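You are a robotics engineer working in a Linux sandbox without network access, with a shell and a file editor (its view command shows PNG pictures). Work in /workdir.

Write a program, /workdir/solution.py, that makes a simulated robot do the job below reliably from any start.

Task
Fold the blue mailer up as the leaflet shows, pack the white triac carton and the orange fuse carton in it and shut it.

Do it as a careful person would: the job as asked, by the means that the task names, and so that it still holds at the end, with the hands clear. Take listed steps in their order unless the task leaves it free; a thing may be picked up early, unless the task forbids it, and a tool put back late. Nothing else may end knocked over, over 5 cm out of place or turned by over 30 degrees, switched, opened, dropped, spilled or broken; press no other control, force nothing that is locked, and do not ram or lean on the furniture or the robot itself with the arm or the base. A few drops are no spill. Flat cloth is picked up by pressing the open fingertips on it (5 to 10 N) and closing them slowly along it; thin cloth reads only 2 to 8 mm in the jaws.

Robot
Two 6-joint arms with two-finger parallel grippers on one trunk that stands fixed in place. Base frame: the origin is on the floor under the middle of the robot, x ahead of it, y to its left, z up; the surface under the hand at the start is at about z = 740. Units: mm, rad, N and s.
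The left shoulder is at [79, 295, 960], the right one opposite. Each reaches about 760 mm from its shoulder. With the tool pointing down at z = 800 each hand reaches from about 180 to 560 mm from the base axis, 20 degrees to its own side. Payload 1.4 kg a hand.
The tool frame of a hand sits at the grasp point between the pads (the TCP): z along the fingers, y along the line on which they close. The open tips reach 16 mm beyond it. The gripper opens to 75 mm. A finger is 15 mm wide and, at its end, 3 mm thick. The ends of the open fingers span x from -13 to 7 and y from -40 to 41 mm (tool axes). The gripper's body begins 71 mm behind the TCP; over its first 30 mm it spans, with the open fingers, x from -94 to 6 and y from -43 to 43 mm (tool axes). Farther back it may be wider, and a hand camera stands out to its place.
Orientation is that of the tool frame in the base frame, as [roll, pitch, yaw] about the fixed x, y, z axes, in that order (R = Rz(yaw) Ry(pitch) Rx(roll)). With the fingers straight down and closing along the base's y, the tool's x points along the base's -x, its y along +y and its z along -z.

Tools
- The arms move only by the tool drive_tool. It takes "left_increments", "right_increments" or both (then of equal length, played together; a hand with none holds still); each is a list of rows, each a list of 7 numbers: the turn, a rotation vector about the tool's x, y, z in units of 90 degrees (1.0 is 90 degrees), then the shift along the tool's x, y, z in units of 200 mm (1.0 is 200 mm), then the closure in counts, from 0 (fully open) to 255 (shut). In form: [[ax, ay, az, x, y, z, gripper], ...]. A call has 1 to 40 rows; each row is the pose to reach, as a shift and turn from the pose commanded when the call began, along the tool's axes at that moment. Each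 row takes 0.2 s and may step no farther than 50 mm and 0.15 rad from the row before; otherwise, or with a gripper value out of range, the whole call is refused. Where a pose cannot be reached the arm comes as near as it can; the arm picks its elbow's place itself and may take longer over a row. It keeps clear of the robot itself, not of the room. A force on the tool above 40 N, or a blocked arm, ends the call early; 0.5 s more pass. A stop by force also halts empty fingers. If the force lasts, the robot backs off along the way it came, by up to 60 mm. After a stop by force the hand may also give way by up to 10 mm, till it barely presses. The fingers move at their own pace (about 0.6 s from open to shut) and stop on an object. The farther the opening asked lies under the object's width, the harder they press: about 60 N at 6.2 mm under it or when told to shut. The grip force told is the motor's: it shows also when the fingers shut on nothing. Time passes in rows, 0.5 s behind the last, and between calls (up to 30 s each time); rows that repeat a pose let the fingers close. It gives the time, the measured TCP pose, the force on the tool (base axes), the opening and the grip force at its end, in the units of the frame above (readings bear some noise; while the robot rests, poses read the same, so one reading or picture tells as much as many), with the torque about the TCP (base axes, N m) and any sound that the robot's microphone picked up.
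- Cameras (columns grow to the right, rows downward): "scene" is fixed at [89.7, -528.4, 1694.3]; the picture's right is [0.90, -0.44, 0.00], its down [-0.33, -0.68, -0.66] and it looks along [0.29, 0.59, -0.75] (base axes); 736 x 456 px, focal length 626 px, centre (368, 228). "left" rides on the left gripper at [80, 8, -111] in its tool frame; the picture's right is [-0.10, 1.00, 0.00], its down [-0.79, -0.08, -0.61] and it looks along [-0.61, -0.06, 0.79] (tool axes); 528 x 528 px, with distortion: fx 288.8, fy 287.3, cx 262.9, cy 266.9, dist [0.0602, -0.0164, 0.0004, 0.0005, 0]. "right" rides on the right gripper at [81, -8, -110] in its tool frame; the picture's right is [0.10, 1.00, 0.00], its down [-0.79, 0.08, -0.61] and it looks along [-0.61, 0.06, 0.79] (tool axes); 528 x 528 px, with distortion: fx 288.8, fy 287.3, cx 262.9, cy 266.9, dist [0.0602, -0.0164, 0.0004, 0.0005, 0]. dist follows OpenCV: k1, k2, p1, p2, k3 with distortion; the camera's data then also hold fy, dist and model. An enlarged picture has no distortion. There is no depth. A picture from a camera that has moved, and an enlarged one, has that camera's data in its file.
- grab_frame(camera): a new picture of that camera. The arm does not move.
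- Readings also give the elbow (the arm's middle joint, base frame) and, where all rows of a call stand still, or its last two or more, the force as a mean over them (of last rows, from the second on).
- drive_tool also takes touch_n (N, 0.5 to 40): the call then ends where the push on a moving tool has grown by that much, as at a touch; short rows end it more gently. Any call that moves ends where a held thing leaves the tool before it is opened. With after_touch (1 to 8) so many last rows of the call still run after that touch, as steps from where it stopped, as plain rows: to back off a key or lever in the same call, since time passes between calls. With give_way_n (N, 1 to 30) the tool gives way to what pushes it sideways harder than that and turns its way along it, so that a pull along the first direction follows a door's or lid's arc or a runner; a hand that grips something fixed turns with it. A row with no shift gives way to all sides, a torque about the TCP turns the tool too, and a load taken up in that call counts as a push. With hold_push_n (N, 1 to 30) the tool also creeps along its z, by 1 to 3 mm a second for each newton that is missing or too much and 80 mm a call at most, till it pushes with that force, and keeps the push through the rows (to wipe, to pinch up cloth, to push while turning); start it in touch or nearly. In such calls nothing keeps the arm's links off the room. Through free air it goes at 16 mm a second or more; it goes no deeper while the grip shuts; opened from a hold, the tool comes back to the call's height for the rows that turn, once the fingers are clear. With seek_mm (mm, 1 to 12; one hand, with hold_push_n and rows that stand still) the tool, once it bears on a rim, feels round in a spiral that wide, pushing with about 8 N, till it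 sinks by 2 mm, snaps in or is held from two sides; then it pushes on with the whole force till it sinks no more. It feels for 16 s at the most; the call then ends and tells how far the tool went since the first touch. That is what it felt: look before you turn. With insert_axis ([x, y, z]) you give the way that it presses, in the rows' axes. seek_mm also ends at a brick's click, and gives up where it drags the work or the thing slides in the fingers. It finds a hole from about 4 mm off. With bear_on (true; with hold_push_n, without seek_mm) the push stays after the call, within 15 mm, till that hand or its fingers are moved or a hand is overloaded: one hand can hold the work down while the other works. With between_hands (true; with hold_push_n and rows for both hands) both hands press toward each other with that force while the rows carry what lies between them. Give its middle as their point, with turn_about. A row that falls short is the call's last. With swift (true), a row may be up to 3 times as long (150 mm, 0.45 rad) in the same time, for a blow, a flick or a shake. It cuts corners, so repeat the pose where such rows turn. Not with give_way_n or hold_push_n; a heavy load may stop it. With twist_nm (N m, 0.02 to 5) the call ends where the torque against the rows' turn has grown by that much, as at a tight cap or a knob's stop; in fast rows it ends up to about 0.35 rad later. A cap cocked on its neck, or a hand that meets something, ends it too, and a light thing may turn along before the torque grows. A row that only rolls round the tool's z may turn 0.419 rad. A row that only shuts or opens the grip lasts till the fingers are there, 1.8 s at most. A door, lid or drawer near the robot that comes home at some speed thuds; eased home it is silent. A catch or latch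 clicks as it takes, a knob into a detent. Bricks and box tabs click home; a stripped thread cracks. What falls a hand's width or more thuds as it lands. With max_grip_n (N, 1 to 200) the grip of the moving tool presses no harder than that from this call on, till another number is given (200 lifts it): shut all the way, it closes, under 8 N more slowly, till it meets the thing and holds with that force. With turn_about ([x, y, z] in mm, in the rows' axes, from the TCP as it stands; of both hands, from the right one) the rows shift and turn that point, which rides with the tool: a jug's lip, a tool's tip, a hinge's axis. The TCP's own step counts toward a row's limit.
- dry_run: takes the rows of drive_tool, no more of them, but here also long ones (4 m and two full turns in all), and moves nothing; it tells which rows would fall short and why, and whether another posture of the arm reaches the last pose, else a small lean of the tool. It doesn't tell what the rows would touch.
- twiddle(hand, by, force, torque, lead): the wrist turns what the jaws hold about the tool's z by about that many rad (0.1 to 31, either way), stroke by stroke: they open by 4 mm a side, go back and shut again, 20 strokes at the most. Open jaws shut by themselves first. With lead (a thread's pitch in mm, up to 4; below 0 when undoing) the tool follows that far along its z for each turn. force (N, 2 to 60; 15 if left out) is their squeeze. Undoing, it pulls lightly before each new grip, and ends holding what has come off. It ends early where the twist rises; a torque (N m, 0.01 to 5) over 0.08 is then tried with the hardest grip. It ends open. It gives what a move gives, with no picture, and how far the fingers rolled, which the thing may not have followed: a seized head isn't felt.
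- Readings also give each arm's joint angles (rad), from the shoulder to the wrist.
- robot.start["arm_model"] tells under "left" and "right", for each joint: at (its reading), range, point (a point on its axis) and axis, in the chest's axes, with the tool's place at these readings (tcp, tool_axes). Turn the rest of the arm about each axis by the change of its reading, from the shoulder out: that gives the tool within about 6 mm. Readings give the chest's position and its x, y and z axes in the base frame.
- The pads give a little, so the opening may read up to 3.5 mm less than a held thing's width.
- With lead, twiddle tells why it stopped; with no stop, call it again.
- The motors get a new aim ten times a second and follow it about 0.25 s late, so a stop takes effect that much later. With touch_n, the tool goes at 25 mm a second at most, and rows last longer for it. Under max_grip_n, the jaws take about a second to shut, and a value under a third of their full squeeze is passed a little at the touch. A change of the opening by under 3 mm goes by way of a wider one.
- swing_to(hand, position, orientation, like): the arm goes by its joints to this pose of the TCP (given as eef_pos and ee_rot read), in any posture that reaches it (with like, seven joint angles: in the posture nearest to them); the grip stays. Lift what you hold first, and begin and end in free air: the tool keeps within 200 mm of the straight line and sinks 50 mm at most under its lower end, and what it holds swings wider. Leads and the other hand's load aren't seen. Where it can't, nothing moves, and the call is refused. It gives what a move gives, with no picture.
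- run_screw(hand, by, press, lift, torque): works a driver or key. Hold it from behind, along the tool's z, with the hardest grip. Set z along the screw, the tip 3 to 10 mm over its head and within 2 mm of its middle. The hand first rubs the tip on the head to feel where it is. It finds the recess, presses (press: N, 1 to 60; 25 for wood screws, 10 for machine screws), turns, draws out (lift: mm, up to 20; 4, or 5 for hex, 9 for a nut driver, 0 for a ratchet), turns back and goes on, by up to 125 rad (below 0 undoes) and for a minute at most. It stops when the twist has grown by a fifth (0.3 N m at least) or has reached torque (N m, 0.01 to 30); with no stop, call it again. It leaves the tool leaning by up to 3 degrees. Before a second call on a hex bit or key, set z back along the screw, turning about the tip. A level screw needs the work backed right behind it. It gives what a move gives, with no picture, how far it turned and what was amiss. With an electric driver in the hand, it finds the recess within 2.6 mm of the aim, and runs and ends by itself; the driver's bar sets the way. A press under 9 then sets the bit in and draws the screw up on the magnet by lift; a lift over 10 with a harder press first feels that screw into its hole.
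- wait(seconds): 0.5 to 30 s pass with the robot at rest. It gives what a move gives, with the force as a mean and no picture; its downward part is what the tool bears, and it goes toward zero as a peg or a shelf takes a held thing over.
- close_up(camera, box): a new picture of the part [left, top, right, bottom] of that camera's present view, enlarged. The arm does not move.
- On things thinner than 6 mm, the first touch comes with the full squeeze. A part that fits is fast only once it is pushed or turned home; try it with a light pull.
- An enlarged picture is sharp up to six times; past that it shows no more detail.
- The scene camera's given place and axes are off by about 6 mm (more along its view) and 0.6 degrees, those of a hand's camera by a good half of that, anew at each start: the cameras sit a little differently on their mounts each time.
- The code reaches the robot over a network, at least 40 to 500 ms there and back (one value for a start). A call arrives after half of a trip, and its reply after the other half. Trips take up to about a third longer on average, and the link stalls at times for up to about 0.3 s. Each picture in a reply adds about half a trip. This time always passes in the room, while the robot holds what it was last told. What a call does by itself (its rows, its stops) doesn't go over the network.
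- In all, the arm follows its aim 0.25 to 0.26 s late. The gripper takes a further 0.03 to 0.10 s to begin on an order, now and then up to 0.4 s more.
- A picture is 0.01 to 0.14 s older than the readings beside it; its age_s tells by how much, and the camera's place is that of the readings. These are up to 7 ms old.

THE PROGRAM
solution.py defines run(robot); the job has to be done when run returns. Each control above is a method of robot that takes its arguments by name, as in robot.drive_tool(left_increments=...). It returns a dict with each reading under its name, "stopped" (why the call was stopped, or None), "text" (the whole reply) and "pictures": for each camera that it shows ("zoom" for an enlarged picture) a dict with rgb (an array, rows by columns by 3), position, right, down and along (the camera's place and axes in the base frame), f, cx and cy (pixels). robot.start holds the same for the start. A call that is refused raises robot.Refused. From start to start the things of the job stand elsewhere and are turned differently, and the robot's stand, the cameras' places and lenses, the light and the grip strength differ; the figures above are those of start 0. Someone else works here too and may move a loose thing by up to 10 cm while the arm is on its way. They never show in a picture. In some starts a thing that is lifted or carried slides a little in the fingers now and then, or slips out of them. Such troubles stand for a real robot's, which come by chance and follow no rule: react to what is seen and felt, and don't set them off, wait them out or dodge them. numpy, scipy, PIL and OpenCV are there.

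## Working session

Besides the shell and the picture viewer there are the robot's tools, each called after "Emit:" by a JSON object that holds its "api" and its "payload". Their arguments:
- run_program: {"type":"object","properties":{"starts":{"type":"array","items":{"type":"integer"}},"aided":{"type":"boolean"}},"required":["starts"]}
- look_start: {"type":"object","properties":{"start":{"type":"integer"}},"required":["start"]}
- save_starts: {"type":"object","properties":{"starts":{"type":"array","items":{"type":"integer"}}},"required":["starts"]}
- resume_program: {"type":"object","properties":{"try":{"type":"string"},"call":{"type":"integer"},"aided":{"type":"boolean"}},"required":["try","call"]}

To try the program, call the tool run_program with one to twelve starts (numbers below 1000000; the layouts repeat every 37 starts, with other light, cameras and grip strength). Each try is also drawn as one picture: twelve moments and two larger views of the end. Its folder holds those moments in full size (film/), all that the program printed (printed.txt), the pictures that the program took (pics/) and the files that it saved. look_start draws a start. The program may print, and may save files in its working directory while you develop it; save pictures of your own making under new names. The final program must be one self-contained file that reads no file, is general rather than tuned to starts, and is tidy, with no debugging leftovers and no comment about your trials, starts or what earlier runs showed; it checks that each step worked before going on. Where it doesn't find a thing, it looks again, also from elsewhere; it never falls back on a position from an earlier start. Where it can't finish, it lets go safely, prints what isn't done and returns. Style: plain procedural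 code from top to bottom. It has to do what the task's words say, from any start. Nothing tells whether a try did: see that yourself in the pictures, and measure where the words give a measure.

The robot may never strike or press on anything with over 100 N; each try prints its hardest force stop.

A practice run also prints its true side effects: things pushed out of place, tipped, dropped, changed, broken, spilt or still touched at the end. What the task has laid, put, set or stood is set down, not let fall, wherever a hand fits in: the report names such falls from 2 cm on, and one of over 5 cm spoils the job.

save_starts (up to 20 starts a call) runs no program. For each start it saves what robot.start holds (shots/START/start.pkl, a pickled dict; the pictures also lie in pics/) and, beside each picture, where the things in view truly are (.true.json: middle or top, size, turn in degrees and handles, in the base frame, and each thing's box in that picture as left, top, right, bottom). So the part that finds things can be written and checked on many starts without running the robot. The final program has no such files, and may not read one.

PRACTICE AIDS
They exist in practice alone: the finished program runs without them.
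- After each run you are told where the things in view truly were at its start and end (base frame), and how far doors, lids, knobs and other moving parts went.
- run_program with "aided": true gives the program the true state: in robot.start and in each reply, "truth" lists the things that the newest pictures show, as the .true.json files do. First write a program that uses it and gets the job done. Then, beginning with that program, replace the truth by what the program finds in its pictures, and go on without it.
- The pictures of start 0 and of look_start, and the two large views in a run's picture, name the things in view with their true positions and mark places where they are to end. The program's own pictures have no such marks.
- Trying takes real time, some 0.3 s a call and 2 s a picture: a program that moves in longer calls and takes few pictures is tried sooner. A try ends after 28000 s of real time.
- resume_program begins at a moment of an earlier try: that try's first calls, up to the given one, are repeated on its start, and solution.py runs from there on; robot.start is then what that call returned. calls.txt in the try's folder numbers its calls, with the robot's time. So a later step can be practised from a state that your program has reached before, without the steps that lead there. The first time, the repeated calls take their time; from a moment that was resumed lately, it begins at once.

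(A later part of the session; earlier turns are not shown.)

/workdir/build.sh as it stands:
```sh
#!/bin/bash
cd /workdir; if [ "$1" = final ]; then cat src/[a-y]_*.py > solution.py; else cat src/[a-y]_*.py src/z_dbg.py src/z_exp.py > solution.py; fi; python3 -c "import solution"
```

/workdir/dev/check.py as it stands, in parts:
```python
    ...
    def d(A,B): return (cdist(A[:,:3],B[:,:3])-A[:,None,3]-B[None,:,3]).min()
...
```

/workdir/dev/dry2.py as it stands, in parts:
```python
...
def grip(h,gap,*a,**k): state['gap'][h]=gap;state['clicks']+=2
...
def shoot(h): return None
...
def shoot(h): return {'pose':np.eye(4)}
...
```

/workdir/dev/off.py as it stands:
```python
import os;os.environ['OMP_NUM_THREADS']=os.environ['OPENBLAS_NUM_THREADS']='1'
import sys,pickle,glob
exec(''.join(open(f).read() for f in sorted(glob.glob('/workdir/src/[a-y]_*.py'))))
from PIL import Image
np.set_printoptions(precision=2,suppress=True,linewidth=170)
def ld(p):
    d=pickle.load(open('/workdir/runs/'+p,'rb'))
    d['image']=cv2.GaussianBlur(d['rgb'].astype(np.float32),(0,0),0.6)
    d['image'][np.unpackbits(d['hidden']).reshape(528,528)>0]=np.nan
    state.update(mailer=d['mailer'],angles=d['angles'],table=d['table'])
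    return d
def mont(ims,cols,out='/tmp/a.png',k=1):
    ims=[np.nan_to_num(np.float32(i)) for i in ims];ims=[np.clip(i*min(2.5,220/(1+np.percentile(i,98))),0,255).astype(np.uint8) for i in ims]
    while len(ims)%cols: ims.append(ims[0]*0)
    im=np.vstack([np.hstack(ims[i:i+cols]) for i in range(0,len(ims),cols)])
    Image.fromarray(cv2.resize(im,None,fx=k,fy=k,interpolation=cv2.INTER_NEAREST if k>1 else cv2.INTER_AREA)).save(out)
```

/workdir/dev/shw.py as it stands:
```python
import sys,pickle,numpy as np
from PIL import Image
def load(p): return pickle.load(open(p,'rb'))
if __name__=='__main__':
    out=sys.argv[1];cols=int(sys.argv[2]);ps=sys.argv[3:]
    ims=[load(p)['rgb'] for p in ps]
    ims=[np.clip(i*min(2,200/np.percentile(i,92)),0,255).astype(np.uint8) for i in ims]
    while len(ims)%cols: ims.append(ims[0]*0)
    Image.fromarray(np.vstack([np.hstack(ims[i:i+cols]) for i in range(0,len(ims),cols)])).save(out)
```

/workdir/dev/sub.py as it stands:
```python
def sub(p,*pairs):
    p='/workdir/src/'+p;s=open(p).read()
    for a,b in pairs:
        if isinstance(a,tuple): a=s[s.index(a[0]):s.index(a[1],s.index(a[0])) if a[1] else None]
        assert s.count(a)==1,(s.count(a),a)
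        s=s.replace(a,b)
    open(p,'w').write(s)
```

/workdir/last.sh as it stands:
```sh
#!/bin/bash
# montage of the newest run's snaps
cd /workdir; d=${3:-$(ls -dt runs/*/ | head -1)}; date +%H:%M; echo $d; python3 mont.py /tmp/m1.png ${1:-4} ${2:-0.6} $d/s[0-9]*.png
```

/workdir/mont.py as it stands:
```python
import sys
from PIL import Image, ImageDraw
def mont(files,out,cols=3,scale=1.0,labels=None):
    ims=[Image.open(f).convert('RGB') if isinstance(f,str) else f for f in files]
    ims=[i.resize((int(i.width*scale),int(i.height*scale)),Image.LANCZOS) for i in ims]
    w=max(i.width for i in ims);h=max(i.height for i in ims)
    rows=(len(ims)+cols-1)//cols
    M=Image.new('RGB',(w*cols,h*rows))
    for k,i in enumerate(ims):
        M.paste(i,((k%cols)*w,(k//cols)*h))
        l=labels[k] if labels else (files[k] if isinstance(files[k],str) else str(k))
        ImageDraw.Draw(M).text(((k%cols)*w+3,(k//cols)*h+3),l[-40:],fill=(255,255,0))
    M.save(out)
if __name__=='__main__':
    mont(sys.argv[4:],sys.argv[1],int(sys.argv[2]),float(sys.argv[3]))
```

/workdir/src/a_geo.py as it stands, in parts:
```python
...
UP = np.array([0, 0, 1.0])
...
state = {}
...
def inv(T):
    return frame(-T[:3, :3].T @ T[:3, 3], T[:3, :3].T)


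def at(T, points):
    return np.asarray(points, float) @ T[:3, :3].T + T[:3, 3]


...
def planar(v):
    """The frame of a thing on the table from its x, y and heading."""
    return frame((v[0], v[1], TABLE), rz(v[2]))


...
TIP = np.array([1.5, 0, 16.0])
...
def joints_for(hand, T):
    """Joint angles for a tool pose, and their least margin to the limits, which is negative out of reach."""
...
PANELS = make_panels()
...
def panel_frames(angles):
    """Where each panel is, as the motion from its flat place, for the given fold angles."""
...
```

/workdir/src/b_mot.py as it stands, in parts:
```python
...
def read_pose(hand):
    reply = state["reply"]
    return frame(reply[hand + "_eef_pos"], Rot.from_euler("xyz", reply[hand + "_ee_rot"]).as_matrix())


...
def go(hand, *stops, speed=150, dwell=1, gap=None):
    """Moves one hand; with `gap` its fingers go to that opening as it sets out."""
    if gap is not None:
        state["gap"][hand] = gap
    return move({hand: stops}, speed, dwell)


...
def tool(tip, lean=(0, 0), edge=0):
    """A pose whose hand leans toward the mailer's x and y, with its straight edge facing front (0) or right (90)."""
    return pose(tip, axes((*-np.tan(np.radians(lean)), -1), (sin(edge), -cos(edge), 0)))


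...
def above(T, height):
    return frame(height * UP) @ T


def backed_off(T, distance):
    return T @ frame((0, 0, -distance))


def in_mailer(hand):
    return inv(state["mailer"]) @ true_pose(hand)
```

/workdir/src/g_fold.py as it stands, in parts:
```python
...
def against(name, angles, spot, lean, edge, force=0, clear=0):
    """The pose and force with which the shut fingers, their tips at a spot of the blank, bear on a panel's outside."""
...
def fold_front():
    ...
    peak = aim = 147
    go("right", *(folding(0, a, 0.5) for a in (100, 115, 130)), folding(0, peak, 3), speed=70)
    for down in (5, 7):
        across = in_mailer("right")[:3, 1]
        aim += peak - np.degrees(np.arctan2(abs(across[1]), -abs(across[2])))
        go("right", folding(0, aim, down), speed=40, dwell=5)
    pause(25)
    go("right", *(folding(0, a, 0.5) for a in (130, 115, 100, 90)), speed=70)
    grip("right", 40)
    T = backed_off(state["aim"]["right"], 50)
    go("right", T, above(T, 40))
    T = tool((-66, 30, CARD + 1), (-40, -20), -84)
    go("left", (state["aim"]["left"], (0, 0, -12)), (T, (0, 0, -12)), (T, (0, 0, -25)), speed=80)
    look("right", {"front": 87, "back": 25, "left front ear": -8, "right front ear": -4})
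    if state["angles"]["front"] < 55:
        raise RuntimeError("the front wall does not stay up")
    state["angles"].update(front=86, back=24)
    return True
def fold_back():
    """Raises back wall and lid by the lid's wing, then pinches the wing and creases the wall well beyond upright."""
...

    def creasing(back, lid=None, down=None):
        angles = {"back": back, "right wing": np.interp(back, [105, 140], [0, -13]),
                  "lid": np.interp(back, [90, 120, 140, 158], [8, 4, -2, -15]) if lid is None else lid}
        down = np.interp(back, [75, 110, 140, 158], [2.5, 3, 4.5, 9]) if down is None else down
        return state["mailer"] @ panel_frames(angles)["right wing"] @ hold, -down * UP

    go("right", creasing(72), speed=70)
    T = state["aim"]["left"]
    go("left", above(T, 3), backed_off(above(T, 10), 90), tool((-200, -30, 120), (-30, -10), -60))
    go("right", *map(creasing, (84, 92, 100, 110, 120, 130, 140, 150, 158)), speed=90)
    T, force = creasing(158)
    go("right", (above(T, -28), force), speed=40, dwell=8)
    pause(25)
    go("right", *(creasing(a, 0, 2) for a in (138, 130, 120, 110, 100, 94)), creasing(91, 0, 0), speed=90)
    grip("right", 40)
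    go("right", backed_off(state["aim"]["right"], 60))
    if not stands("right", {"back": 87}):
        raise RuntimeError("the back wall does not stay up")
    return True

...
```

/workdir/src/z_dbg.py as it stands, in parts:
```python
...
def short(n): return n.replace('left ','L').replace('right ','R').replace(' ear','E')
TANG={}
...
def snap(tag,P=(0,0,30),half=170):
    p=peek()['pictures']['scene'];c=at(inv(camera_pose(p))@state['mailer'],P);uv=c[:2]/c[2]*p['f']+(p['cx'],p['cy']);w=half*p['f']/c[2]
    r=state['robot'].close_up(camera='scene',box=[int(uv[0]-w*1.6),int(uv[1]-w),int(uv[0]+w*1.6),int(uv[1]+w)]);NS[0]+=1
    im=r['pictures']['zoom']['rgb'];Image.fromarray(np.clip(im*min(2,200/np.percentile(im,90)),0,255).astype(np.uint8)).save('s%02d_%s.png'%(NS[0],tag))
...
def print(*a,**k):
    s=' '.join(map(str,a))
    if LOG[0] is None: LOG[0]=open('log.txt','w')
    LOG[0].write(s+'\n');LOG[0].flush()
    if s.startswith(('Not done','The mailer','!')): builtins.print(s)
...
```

```bash
cd /workdir; cut -c1-200 runs/061_start12/log.txt; ./last.sh 2 0.9
```

```text
fold_back:1455 #205 r [190  59 110] off [ 0 -1  0] F [1 0 1] g50.0/0 blue[357, 136, 741, -86, 0] back=24 front=87 LfrontE=-12 orange[593, -106, 749, 19, 0] white[465, -172, 749, -163, 0]
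fold_back:1456 #206 r [144 168  65] off [2 0 3] F [-1  0  0] g50.0/0 
fold_back:1457 #207 r [ 96 166  52] off [-1 -1  2] F [1 0 0] g50.0/0 
fold_back:1458 #208 r [119  62 103] off [ 4  1 -4] F [-1 -1  0] g50.0/1 back=66 Rwing=11
fold_back:1459 #209 r [120  77 100] off [ 4 -6 -2] F [-1 -1  0] g2.2/53 back=72 lid=6 Rwing=1
fold_back:1472 #210 r [121  80  99] off [ 5 -3 -4] F [-1  0 -3] g2.2/53 back=70 lid=9
fold_back:1474 #211 l [-200  -31  119] off [ 0 -1 -1] F [0 0 0] g0.0/40 
fold_back:1475 #212 r [116 -25  66] off [2 6 9] F [ -5   3 -15] g2.2/54 blue[352, 142, 741, -85, 0] lid=7 RbackE=-4 RfrontE=-8 Rwing=-9
   ANG {'front': 86.4, 'LfrontE': -12.1, 'RfrontE': -7.9, 'back': 69.2, 'lid': 6.4, 'RbackE': -5.0, 'Rwing': -9.1}
       back=140 LbackE=-6 RbackE=-6
   ANG {'front': 86.4, 'LfrontE': -12.1, 'RfrontE': -7.9, 'back': 139.7, 'lid': 6.0, 'RbackE': -6.0, 'Rwing': -9.1}
   NOTE #216 ['stopped in row 12 (right hand): the arm was blocked; the commanded pose is now the measured one']
fold_back:1477 #216 r [ 98 -12  73] off [0 0 0] F [ 3 -3  2] g2.2/53 blue[362, 161, 748, -81, 7] LbackE=-8 RbackE=-8 Rwing=-5
   ANG {'front': 86.2, 'LfrontE': -12.1, 'RfrontE': -7.9, 'back': 139.7, 'lid': 7.2, 'RbackE': -7.4, 'Rwing': -4.9}
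   ANG {'front': 86.2, 'LfrontE': -12.1, 'RfrontE': -7.9, 'back': 139.7, 'lid': 7.2, 'RbackE': -7.3, 'Rwing': -5.0}
fold_back:1479 #221 r [111  55 103] off [-4  0 -3] F [0 1 0] g2.2/53 blue[353, 145, 743, -83, 1] back=90 LbackE=-3 lid=1 RbackE=-3 Rwing=2
fold_back:1480 #222 r [116  53  94] off [  1  -2 -12] F [-1  1  2] g40.0/0 blue[353, 145, 741, -84, 0] back=82
fold_back:1481 #223 r [170  53 120] off [  4  -1 -17] F [-1  2  3] g40.0/0 
view_box:1270 #225 r [104 -72 181] off [ 2 -2 -1] F [0 0 0] g75.1/0 
  MEASURE #226 r True moved [-4.4  8.8  1.9] {'back': 78} err [-2.3  2.9 -0.5]
stand_by:1263 #227 r [220 -21 129] off [ 0 -1 -1] F [0 0 1] g75.1/0 
03:18
runs/061_start12/
```

View /tmp/m1.png

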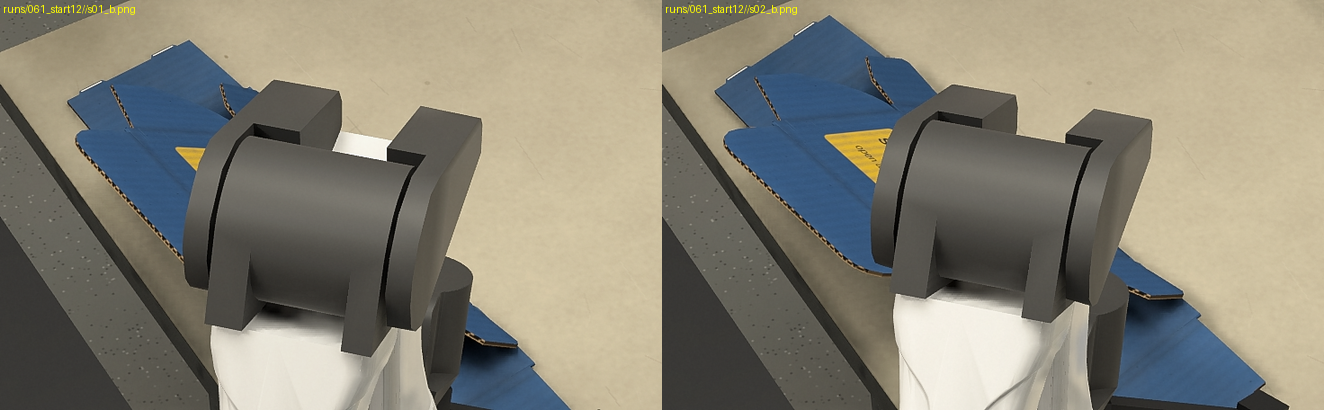

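```bash
cd /workdir; ls runs/061_start12/*.pkl; python3 dev/shw.py /tmp/a.png 2 runs/061_start12/shot21[59].pkl
cat > /tmp/t.py <<'E'
exec(open('/workdir/dev/off.py').read())
C={};exec(open('/workdir/dev/check.py').read(),C)
for c in (215,219):
    p=ld('061_start12/shot%d.pkl'%c);t=p['tang'];b=t['blue mailer']
    M=p['offset']@planar(b[[0,1,3]]);T=inv(M)@p['other hand'];print(T.round(2))
    ang={k:v for k,v in t.items() if k in PANELS}
    o,parts,q=C['clear'](M,'right',T,2,ang,())
    print(sorted((round(v),k) for k,v in o.items())[:9],q)
    f=at(inv(M),parts['finger'][:,:3]);print(f[f[:,2].argsort()[:4]]);f=at(inv(M),parts['rails'][:,:3]);print(f[f[:,2].argsort()[:2]])
    print(at(panel_frames(ang)['right front ear'],[(90,-116,1.5),(117.4,-113.6,1.5),(142.6,-99.6,1.5)]))
E
python3 /tmp/t.py
```

```text
runs/061_start12/shot215.pkl
runs/061_start12/shot219.pkl
runs/061_start12/shot226.pkl
[[  1.   0.  -1. 133.]
 [  1.  -1.   0. -27.]
 [ -0.  -1.  -0.  73.]
 [  0.   0.   0.   1.]]
[(0, 'finger-Rwing'), (30, 'finger-Rfrontear'), (35, 'finger-lid'), (38, 'finger-Rbackear'), (40, 'finger-front'), (43, 'joint'), (51, 'rails-Rwing'), (61, 'rails-guard'), (61, 'rails-table')] [ 1.  1.  1. -3.  0.  1.]
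[[124. -17.  61.]
 [123. -16.  63.]
 [130. -21.  63.]
 [123. -15.  64.]]
[[196. -69.  64.]
 [196. -69.  64.]]
[[ 90. -60.  61.]
 [117. -64.  58.]
 [142. -66.  44.]]
[[  1.   0.  -1. 132.]
 [  1.  -0.   0. -35.]
 [ -0.  -1.  -0.  78.]
 [  0.   0.   0.   1.]]
[(0, 'finger-Rwing'), (22, 'joint'), (28, 'finger-Rfrontear'), (34, 'finger-lid'), (38, 'finger-front'), (47, 'finger-Rbackear'), (56, 'rails-table'), (57, 'rails-Rwing'), (57, 'wrist-guard')] [ 1.  1.  1. -3.  0.  1.]
[[122. -24.  68.]
 [128. -27.  69.]
 [122. -23.  70.]
 [135. -31.  71.]]
[[192. -78.  59.]
 [192. -78.  59.]]
[[ 90. -60.  61.]
 [117. -64.  58.]
 [142. -67.  44.]]
```

View /tmp/a.png

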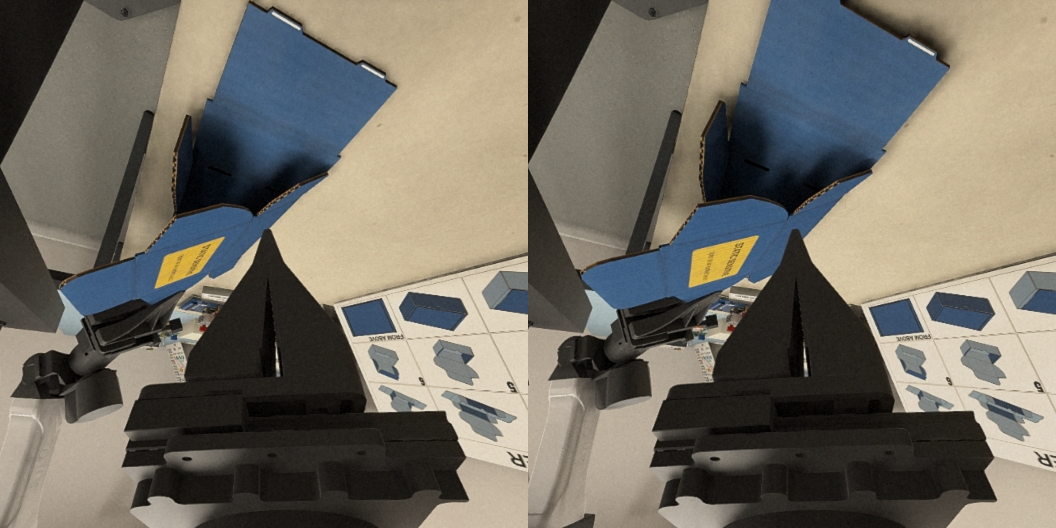

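```bash
cd /workdir; cat > /tmp/e.py <<'E'
exec(open('dev/sub.py').read())
sub('g_fold.py',
(('    def creasing(back','    grip("right", 40)\n    go("right", backed_off(state["aim"]["right"], 60))'),
'''    def creasing(back, lid=None, down=None):
        angles = {"back": back, "right wing": np.interp(back, [105, 140], [0, -13]),
                  "lid": np.interp(back, [90, 120, 140, 150], [8, 4, -2, -8]) if lid is None else lid}
        down = np.interp(back, [75, 110, 140, 150], [2.5, 3, 4.5, 7]) if down is None else down
        return state["mailer"] @ panel_frames(angles)["right wing"] @ hold, -down * UP

    def pressing(back, down=0, clear=0):
        return against("back", {"back": back}, (-45, 108), (-38, 4), -85, 0, clear)[0], down * np.array([0, -0.15, -1])

    go("right", creasing(72), speed=70)
    T, aside = state["aim"]["left"], tool((-200, 0, 120), (-35, 0), -75)
    go("left", above(T, 3), backed_off(above(T, 10), 90), aside)
    go("right", *map(creasing, (84, 92, 100, 110, 120, 130, 140, 150)), speed=90)
    go("left", above(pressing(135)[0], 60), pressing(135, clear=15))
    go("left", pressing(138, 3), pressing(146, 22), speed=40, dwell=5)
    pause(25)
    go("left", pressing(140), above(pressing(135)[0], 60), aside)
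    go("right", *(creasing(a, 0, 2) for a in (138, 130, 120, 110, 100, 94)), creasing(91, 0, 0), speed=90)
'''))
E
python3 /tmp/e.py; cat > src/z_exp.py <<'E'
def allang():
    print('   ANG',{short(k):v for k,v in TANG.items() if k in('back','front','lid','right front ear','left front ear','right wing','right back ear')})
_pause=pause
def pause(s):
    shoot('left');allang();snap('a',(0,0,40),130);_pause(s);shoot('left');allang()
def run(robot):
    load(robot,'060_start12/state_front.pkl');fold_back();_pause(30);shoot('left');allang()
E
./build.sh; python3 dev/dry2.py "[(359,128,-88),(401,118,-88)]"
```

```text
(359, 128, -88)
<genexpr> fold_front scoop r:1373 0 | rails-guard -7 finger-guard 6
fold_box fold_walls fold_side l:1592 9 | arms 7
fold_wing leave_front draw_back l:1344 12 | joint 7
close_box shut_lid pinch_and_turn l:1776 14 | lean -6
whole close_box shut_lid l:1857 14 | lean -8
(401, 118, -88)
persist <genexpr> fold_front r:1426 0 | lean -4
persist <genexpr> fold_front r:1430 0 | lean -4
fold_box fold_walls fold_side l:1592 9 | arms 7
```

Emit:
{"api": "resume_program", "payload": {"try": "060_start12", "call": 204, "aided": true}}

```text
start 12: the program ran to its end; ended at 503 s after 24 calls; force stops 0; side effects: none; picture: runs/062_start12/film.png
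truly, at the start (base frame, mm): blue mailer middle [373.0, 213.0, 741.0], turned -107.0 degrees; white triac carton middle [450.0, -176.0, 749.0], turned -105.0 degrees; blue mailer inside top [377.0, 212.0, 743.0], turned -107.0 degrees; orange fuse carton middle [554.0, -33.0, 749.0], turned -46.0 degrees; scrap tray middle [335.0, -405.0, 751.0], turned -90.0 degrees; cartridge fuse middle [369.0, -580.0, 751.0], turned -90.0 degrees; red thumb nut middle [503.0, -370.0, 790.0], turned -90.0 degrees; blue mailer front wall middle [290.0, 239.0, 741.0], turned to 0.0 degrees (shut 90.0, open 0.0); fuse rest middle [390.0, -580.0, 745.0], turned -90.0 degrees; scorched processor middle [335.0, -225.0, 757.0], turned -90.0 degrees; cartridge fuse middle [413.0, -580.0, 751.0], turned -90.0 degrees; chip stand middle [335.0, -225.0, 747.0], turned -90.0 degrees; finned cooler middle [503.0, -320.0, 780.0], turned -90.0 degrees; blue mailer right front ear middle [257.0, 130.0, 741.0], turned to -0.0 degrees (shut 90.0, open 0.0); blue mailer left front ear middle [326.0, 349.0, 741.0], turned to -0.0 degrees (shut 90.0, open 0.0); blue mailer right outer wall middle [336.0, 95.0, 741.0], turned to -0.0 degrees (shut 90.0, open 0.0)
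truly, at the end (base frame, mm): blue mailer middle [352.0, 141.0, 741.0], turned -85.0 degrees; white triac carton middle [465.0, -172.0, 749.0], turned -163.0 degrees; blue mailer inside top [356.0, 141.0, 743.0], turned -85.0 degrees; orange fuse carton middle [593.0, -106.0, 749.0], turned 19.0 degrees; blue mailer left lid wing middle [410.0, 251.0, 858.0], turned to 0.2 degrees (shut 90.0, open 0.0); blue mailer left inner wall middle [335.0, 331.0, 742.0], turned to -0.0 degrees (shut 90.0, open 0.0); blue mailer left wall top middle [338.0, 298.0, 742.0], turned to 0.0 degrees (shut 90.0, open 0.0); blue mailer right inner wall middle [369.0, -49.0, 743.0], turned to -0.0 degrees (shut 90.0, open 0.0); blue mailer left back ear middle [402.0, 261.0, 770.0], turned to -1.1 degrees (shut 90.0, open 0.0); blue mailer right lid wing middle [428.0, 43.0, 858.0], turned to 1.2 degrees (shut 90.0, open 0.0); blue mailer right wall top middle [366.0, -16.0, 742.0], turned to 0.0 degrees (shut 90.0, open 0.0); blue mailer left outer wall middle [341.0, 265.0, 741.0], turned to -0.0 degrees (shut 90.0, open 0.0); blue mailer left front ear middle [279.0, 249.0, 770.0], turned to -12.0 degrees (shut 90.0, open 0.0); blue mailer right front ear middle [300.0, 21.0, 770.0], turned to -7.8 degrees (shut 90.0, open 0.0); blue mailer right outer wall middle [363.0, 17.0, 742.0], turned to 0.6 degrees (shut 90.0, open 0.0); blue mailer right back ear middle [422.0, 32.0, 770.0], turned to -1.1 degrees (shut 90.0, open 0.0)
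truly, parts that move: blue mailer front wall turns from 90 (shut) to 0 (open) degrees: 0 at the start, 0 to 86.9 on the way, 86.4 at the end; blue mailer right front ear turns from 90 (shut) to 0 (open) degrees: -0 at the start, -7.9 to -0 on the way, -7.8 at the end; blue mailer left front ear turns from 90 (shut) to 0 (open) degrees: -0 at the start, -12.1 to -0 on the way, -12 at the end; blue mailer right outer wall turns from 90 (shut) to 0 (open) degrees: -0 at the start, -0 to 0.9 on the way, 0.6 at the end; blue mailer left outer wall turns from 90 (shut) to 0 (open) degrees: 0.6 at the start, -0 to 0.6 on the way, -0 at the end; blue mailer left back ear turns from 90 (shut) to 0 (open) degrees: 1.3 at the start, -13.4 to 1.3 on the way, -1.1 at the end; blue mailer left wall top turns from 90 (shut) to 0 (open) degrees: -0 at the start, -0 to -0 on the way, 0 at the end; blue mailer back wall turns from 90 (shut) to 0 (open) degrees: 23.6 at the start, 23.6 to 142.5 on the way, 142.5 at the end
```

```bash
cd /workdir; cut -c1-200 runs/062_start12/log.txt | tail -n +7
```

```text
fold_back:1477 #211 l [-200   -1  121] off [ 0 -1  1] F [ 0  0 -1] g0.0/40 back=69
fold_back:1478 #212 r [117 -22  71] off [2 4 6] F [ -6   3 -13] g2.2/54 blue[353, 140, 741, -85, 0] LbackE=-3 lid=6 RbackE=-3 RfrontE=-8 Rwing=-10
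fold_back:1479 #213 l [-45  36  53] off [0 1 1] F [ 0  0 -1] g0.0/40 back=139 LbackE=-7 lid=4 RbackE=-7
fold_back:1480 #214 l [-63  20  11] off [-18   3 -24] F [-1 -6 -8] g0.0/40 blue[336, 146, 741, -81, 0] back=141 LbackE=-11 lid=1 RbackE=-11
   ANG {'front': 86.5, 'LfrontE': -12.1, 'RfrontE': -7.9, 'back': 141.3, 'lid': 1.2, 'RbackE': -10.7, 'Rwing': -9.2}
       LbackE=-13 RbackE=-13
   ANG {'front': 86.5, 'LfrontE': -12.1, 'RfrontE': -7.8, 'back': 142.5, 'lid': -0.0, 'RbackE': -13.4, 'Rwing': -9.2}
fold_back:1482 #220 l [-202   -1  119] off [-2 -1 -1] F [ 0  0 -1] g0.0/40 
fold_back:1483 #221 r [116  52 104] off [ 0 -2 -2] F [0 0 0] g2.2/54 blue[352, 141, 743, -85, 1] LbackE=-1 RbackE=-1 Rwing=1
fold_back:1484 #222 r [116  53 105] off [ 0 -2 -1] F [0 0 0] g40.0/0 blue[352, 141, 741, -85, 0]
fold_back:1485 #223 r [166  55 139] off [0 1 1] F [0 0 0] g40.0/0 
view_box:1270 #224 r [102 -70 184] off [ 0 -1  1] F [0 0 0] g75.1/0 
  MEASURE #225 r True moved [-4.9  4.8  0.7] {'back': 85} err [-1.4  3.3 -0.6]
stand_by:1263 #226 r [220 -22 128] off [ 0 -2 -2] F [ 1 -1  3] g75.1/0 
   ANG {'front': 86.4, 'LfrontE': -12.0, 'RfrontE': -7.8, 'back': 142.5, 'lid': 1.4, 'RbackE': -1.1, 'Rwing': 1.2}
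```

```bash
cd /workdir; cat > /tmp/e.py <<'E'
exec(open('dev/sub.py').read())
sub('g_fold.py',
(('    def creasing(back','    go("right", *(creasing(a, 0, 2) for'),
'''    def creasing(back, lid=None, down=None):
        angles = {"back": back, "right wing": np.interp(back, [105, 140], [0, -13]),
                  "lid": np.interp(back, [90, 120, 140, 158], [8, 4, -2, -15]) if lid is None else lid}
        down = np.interp(back, [75, 110, 140, 158], [2.5, 3, 4.5, 9]) if down is None else down
        return state["mailer"] @ panel_frames(angles)["right wing"] @ hold, -down * UP

    go("right", creasing(72), speed=70)
    T = state["aim"]["left"]
    go("left", above(T, 3), backed_off(above(T, 10), 90), tool((-200, -30, 120), (-30, -10), -60))
    go("right", *map(creasing, (84, 92, 100, 110, 120, 130, 140, 150, 158)), speed=90)
    go("right", creasing(158, down=12), speed=40, dwell=2)
    go("right", creasing(158, down=15), speed=40, dwell=2)
    go("right", creasing(158, down=18), speed=40, dwell=2)
    pause(25)
'''))
E
python3 /tmp/e.py; cat > src/z_exp.py <<'E'
def allang():
    T=in_mailer('right');q=joints_for('right',read_pose('right'))[0];c=joints_for('right',state['command']['right'])[0]
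    print('   ANG',{short(k):v for k,v in TANG.items() if k in('back','lid','right wing','right back ear')},TANG['blue mailer'],'q',np.degrees(q),'lag',np.degrees(c-q),'F',state['reply']['right_ft_force'])
_go=go
def go(hand,*a,**k):
    r=_go(hand,*a,**k)
    if sys._getframe(1).f_code.co_name=='fold_back' and hand=='right' and at(in_mailer('right'),TIP)[1]<20:
        p=shoot('left');allang()
    return r
_pause=pause
def pause(s):
    _pause(s);shoot('left');allang()
def run(robot):
    load(robot,'060_start12/state_front.pkl');fold_back()
E
./build.sh
```

```text
(no output)
```

Emit:
{"api": "resume_program", "payload": {"try": "060_start12", "call": 204, "aided": true}}

```text
start 12: the program ran to its end; ended at 471 s after 24 calls; force stops 0; side effects: none; picture: runs/063_start12/film.png
truly, at the start (base frame, mm): blue mailer middle [373.0, 213.0, 741.0], turned -107.0 degrees; white triac carton middle [450.0, -176.0, 749.0], turned -105.0 degrees; blue mailer inside top [377.0, 212.0, 743.0], turned -107.0 degrees; orange fuse carton middle [554.0, -33.0, 749.0], turned -46.0 degrees; scrap tray middle [335.0, -405.0, 751.0], turned -90.0 degrees; cartridge fuse middle [369.0, -580.0, 751.0], turned -90.0 degrees; red thumb nut middle [503.0, -370.0, 790.0], turned -90.0 degrees; blue mailer front wall middle [290.0, 239.0, 741.0], turned to 0.0 degrees (shut 90.0, open 0.0); fuse rest middle [390.0, -580.0, 745.0], turned -90.0 degrees; scorched processor middle [335.0, -225.0, 757.0], turned -90.0 degrees; cartridge fuse middle [413.0, -580.0, 751.0], turned -90.0 degrees; chip stand middle [335.0, -225.0, 747.0], turned -90.0 degrees; finned cooler middle [503.0, -320.0, 780.0], turned -90.0 degrees; blue mailer right front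 ear middle [257.0, 130.0, 741.0], turned to -0.0 degrees (shut 90.0, open 0.0); blue mailer left front ear middle [326.0, 349.0, 741.0], turned to -0.0 degrees (shut 90.0, open 0.0); blue mailer right outer wall middle [336.0, 95.0, 741.0], turned to -0.0 degrees (shut 90.0, open 0.0)
truly, at the end (base frame, mm): blue mailer middle [350.0, 147.0, 741.0], turned -82.0 degrees; white triac carton middle [465.0, -172.0, 749.0], turned -163.0 degrees; blue mailer inside top [354.0, 147.0, 743.0], turned -82.0 degrees; orange fuse carton middle [593.0, -106.0, 749.0], turned 19.0 degrees; blue mailer left lid wing middle [410.0, 260.0, 857.0], turned to 0.2 degrees (shut 90.0, open 0.0); blue mailer left inner wall middle [324.0, 336.0, 742.0], turned to 0.0 degrees (shut 90.0, open 0.0); blue mailer left wall top middle [329.0, 303.0, 742.0], turned to 0.0 degrees (shut 90.0, open 0.0); blue mailer left front ear middle [271.0, 252.0, 770.0], turned to -12.0 degrees (shut 90.0, open 0.0); blue mailer right inner wall middle [375.0, -43.0, 742.0], turned to 0.0 degrees (shut 90.0, open 0.0); blue mailer left back ear middle [397.0, 269.0, 770.0], turned to -3.4 degrees (shut 90.0, open 0.0); blue mailer left outer wall middle [333.0, 270.0, 742.0], turned to 0.0 degrees (shut 90.0, open 0.0); blue mailer right wall top middle [371.0, -10.0, 742.0], turned to 0.0 degrees (shut 90.0, open 0.0); blue mailer right lid wing middle [438.0, 53.0, 857.0], turned to 1.3 degrees (shut 90.0, open 0.0); blue mailer right front ear middle [304.0, 25.0, 770.0], turned to -7.8 degrees (shut 90.0, open 0.0); blue mailer right outer wall middle [366.0, 24.0, 742.0], turned to 0.5 degrees (shut 90.0, open 0.0); blue mailer right back ear middle [427.0, 41.0, 770.0], turned to -3.4 degrees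 (shut 90.0, open 0.0)
truly, parts that move: blue mailer front wall turns from 90 (shut) to 0 (open) degrees: 0 at the start, 0 to 86.9 on the way, 86.3 at the end; blue mailer right front ear turns from 90 (shut) to 0 (open) degrees: -0 at the start, -7.9 to -0 on the way, -7.8 at the end; blue mailer left front ear turns from 90 (shut) to 0 (open) degrees: -0 at the start, -12.1 to -0 on the way, -12 at the end; blue mailer right outer wall turns from 90 (shut) to 0 (open) degrees: -0 at the start, -0 to 1.9 on the way, 0.5 at the end; blue mailer left outer wall turns from 90 (shut) to 0 (open) degrees: 0.6 at the start, 0 to 0.6 on the way, 0 at the end; blue mailer left back ear turns from 90 (shut) to 0 (open) degrees: 1.3 at the start, -10.1 to 1.3 on the way, -3.4 at the end; blue mailer left wall top turns from 90 (shut) to 0 (open) degrees: -0 at the start, -0 to -0 on the way, 0 at the end; blue mailer back wall turns from 90 (shut) to 0 (open) degrees: 23.6 at the start, 23.6 to 71.2 on the way, 69.2 at the end
```

```bash
cd /workdir; cut -c1-260 runs/063_start12/log.txt | tail -n +7
```

```text
fold_back:1474 #211 l [-200  -30  119] off [ 0  0 -1] F [ 0  0 -1] g0.0/40 back=69
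fold_back:1475 #212 r [116 -25  66] off [1 5 9] F [ -6   3 -16] g2.2/54 blue[352, 142, 741, -84, 0] lid=7 RbackE=-4 RfrontE=-8 Rwing=-9
   ANG {'back': 69.2, 'lid': 6.8, 'RbackE': -4.7, 'Rwing': -8.7} [352. 142. 741. -84.   0.] q [  42.5   31.7   60.3 -151.4   26.6   75.1] lag [ 0.7  3.3  1.4 12.8 -1.  -1.1] F [-0.9, -2.1, 11.2]
   NOTE #214 ['stopped in row 3 (right hand): the arm was blocked; the commanded pose is now the measured one']
fold_back:1476 #214 r [110 -21  78] off [0 0 0] F [0 0 0] g2.2/53 blue[355, 147, 747, -83, 6] LbackE=-3 RbackE=-3
   ANG {'back': 69.2, 'lid': 6.5, 'RbackE': -2.8, 'Rwing': -7.9} [354. 146. 747. -83.   5.] q [  42.6   32.    60.4 -155.2   26.8   75.6] lag [0. 0. 0. 0. 0. 0.] F [0.6, 0.2, 0.2]
   NOTE #216 ['stopped in row 8 (right hand): the arm was blocked; the commanded pose is now the measured one']
fold_back:1477 #216 r [111 -22  76] off [0 0 0] F [ 2 -1  2] g2.2/53 blue[353, 147, 746, -83, 5] LbackE=-4 RbackE=-4
   ANG {'back': 69.2, 'lid': 5.8, 'RbackE': -4.4, 'Rwing': -8.5} [352. 147. 745. -83.   4.] q [  42.7   31.1   60.1 -152.6   26.9   75.5] lag [0. 0. 0. 0. 0. 0.] F [1.2, 0.6, 3.0]
   NOTE #218 ['stopped in row 10 (right hand): the arm was blocked; the commanded pose is now the measured one']
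fold_back:1478 #218 r [112 -26  71] off [0 0 0] F [ 4 -2  3] g2.2/53 blue[348, 145, 743, -83, 2] LbackE=-10 RbackE=-10
   ANG {'back': 69.2, 'lid': 5.4, 'RbackE': -10.0, 'Rwing': -8.7} [348. 145. 743. -83.   1.] q [  42.8   31.6   60.5 -152.6   27.    75.4] lag [0. 0. 0. 0. 0. 0.] F [0.1, 0.1, 3.9]
       blue[347, 145, 741, -83, 0]
   ANG {'back': 69.2, 'lid': 6.0, 'RbackE': -9.0, 'Rwing': -9.2} [347. 145. 741. -83.   0.] q [  42.8   31.4   60.3 -151.9   27.    75.3] lag [ 0.   0.1  0.2 -0.8 -0.1  0.1] F [-1.2, -0.8, 0.1]
fold_back:1480 #222 r [109  55 103] off [-7  0 -3] F [0 1 0] g2.2/53 blue[349, 147, 745, -82, 2] LbackE=-3 lid=1 RbackE=-3 Rwing=3 Router=2
fold_back:1481 #223 r [116  53  93] off [  0  -2 -13] F [-1  2  2] g40.0/0 blue[350, 147, 741, -82, 0] Rwing=1
fold_back:1482 #224 r [170  51 117] off [  3  -3 -21] F [0 1 5] g40.0/0 
view_box:1270 #226 r [102 -69 182] off [ 0  0 -1] F [0 0 0] g75.1/0 
  MEASURE #227 r True moved [-7.5 10.8  3.6] {'back': 81} err [-1.3  2.7 -0.7]
stand_by:1263 #228 r [221 -21 127] off [ 1 -1 -3] F [1 0 2] g75.1/0 
```

```bash
cd /workdir; ls; ls src dev; wc -l src/*.py; cat build.sh
```

```text
build.sh
dev
last.sh
mont.py
pics
runs
shots
solution.py
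src
start0
dev:
base0.py
cal.pkl
cal0.py
cal2.pkl
check.py
dbg.py
dry.py
dry2.py
exp.py
exp_scoop.py
fing.pkl
flat.py
geo.py
kin0.py
layouts.pkl
lib0.py
mot.py
mv0.py
off.py
rect.py
shots.py
shw.py
sides0.py
sub.py
t1.py
t10.py
t11.py
t2.py
t3.py
t4.py
t5.py
t6.py
t7.py
t8.py
t9.py
track.py
vis.py
walls0.py
z_dry3.py
z_full.py

src:
a_geo.py
b_mot.py
c_vis.py
d_table.py
e_lay.py
f_box.py
g_fold.py
h_shut.py
i_run.py
z_dbg.py
z_exp.py
  257 src/a_geo.py
  228 src/b_mot.py
  275 src/c_vis.py
  110 src/d_table.py
  284 src/e_lay.py
  139 src/f_box.py
  367 src/g_fold.py
  219 src/h_shut.py
   28 src/i_run.py
   99 src/z_dbg.py
   14 src/z_exp.py
 2020 total
#!/bin/bash
cd /workdir; if [ "$1" = final ]; then cat src/[a-y]_*.py > solution.py; else cat src/[a-y]_*.py src/z_dbg.py src/z_exp.py > solution.py; fi; python3 -c "import solution"
```

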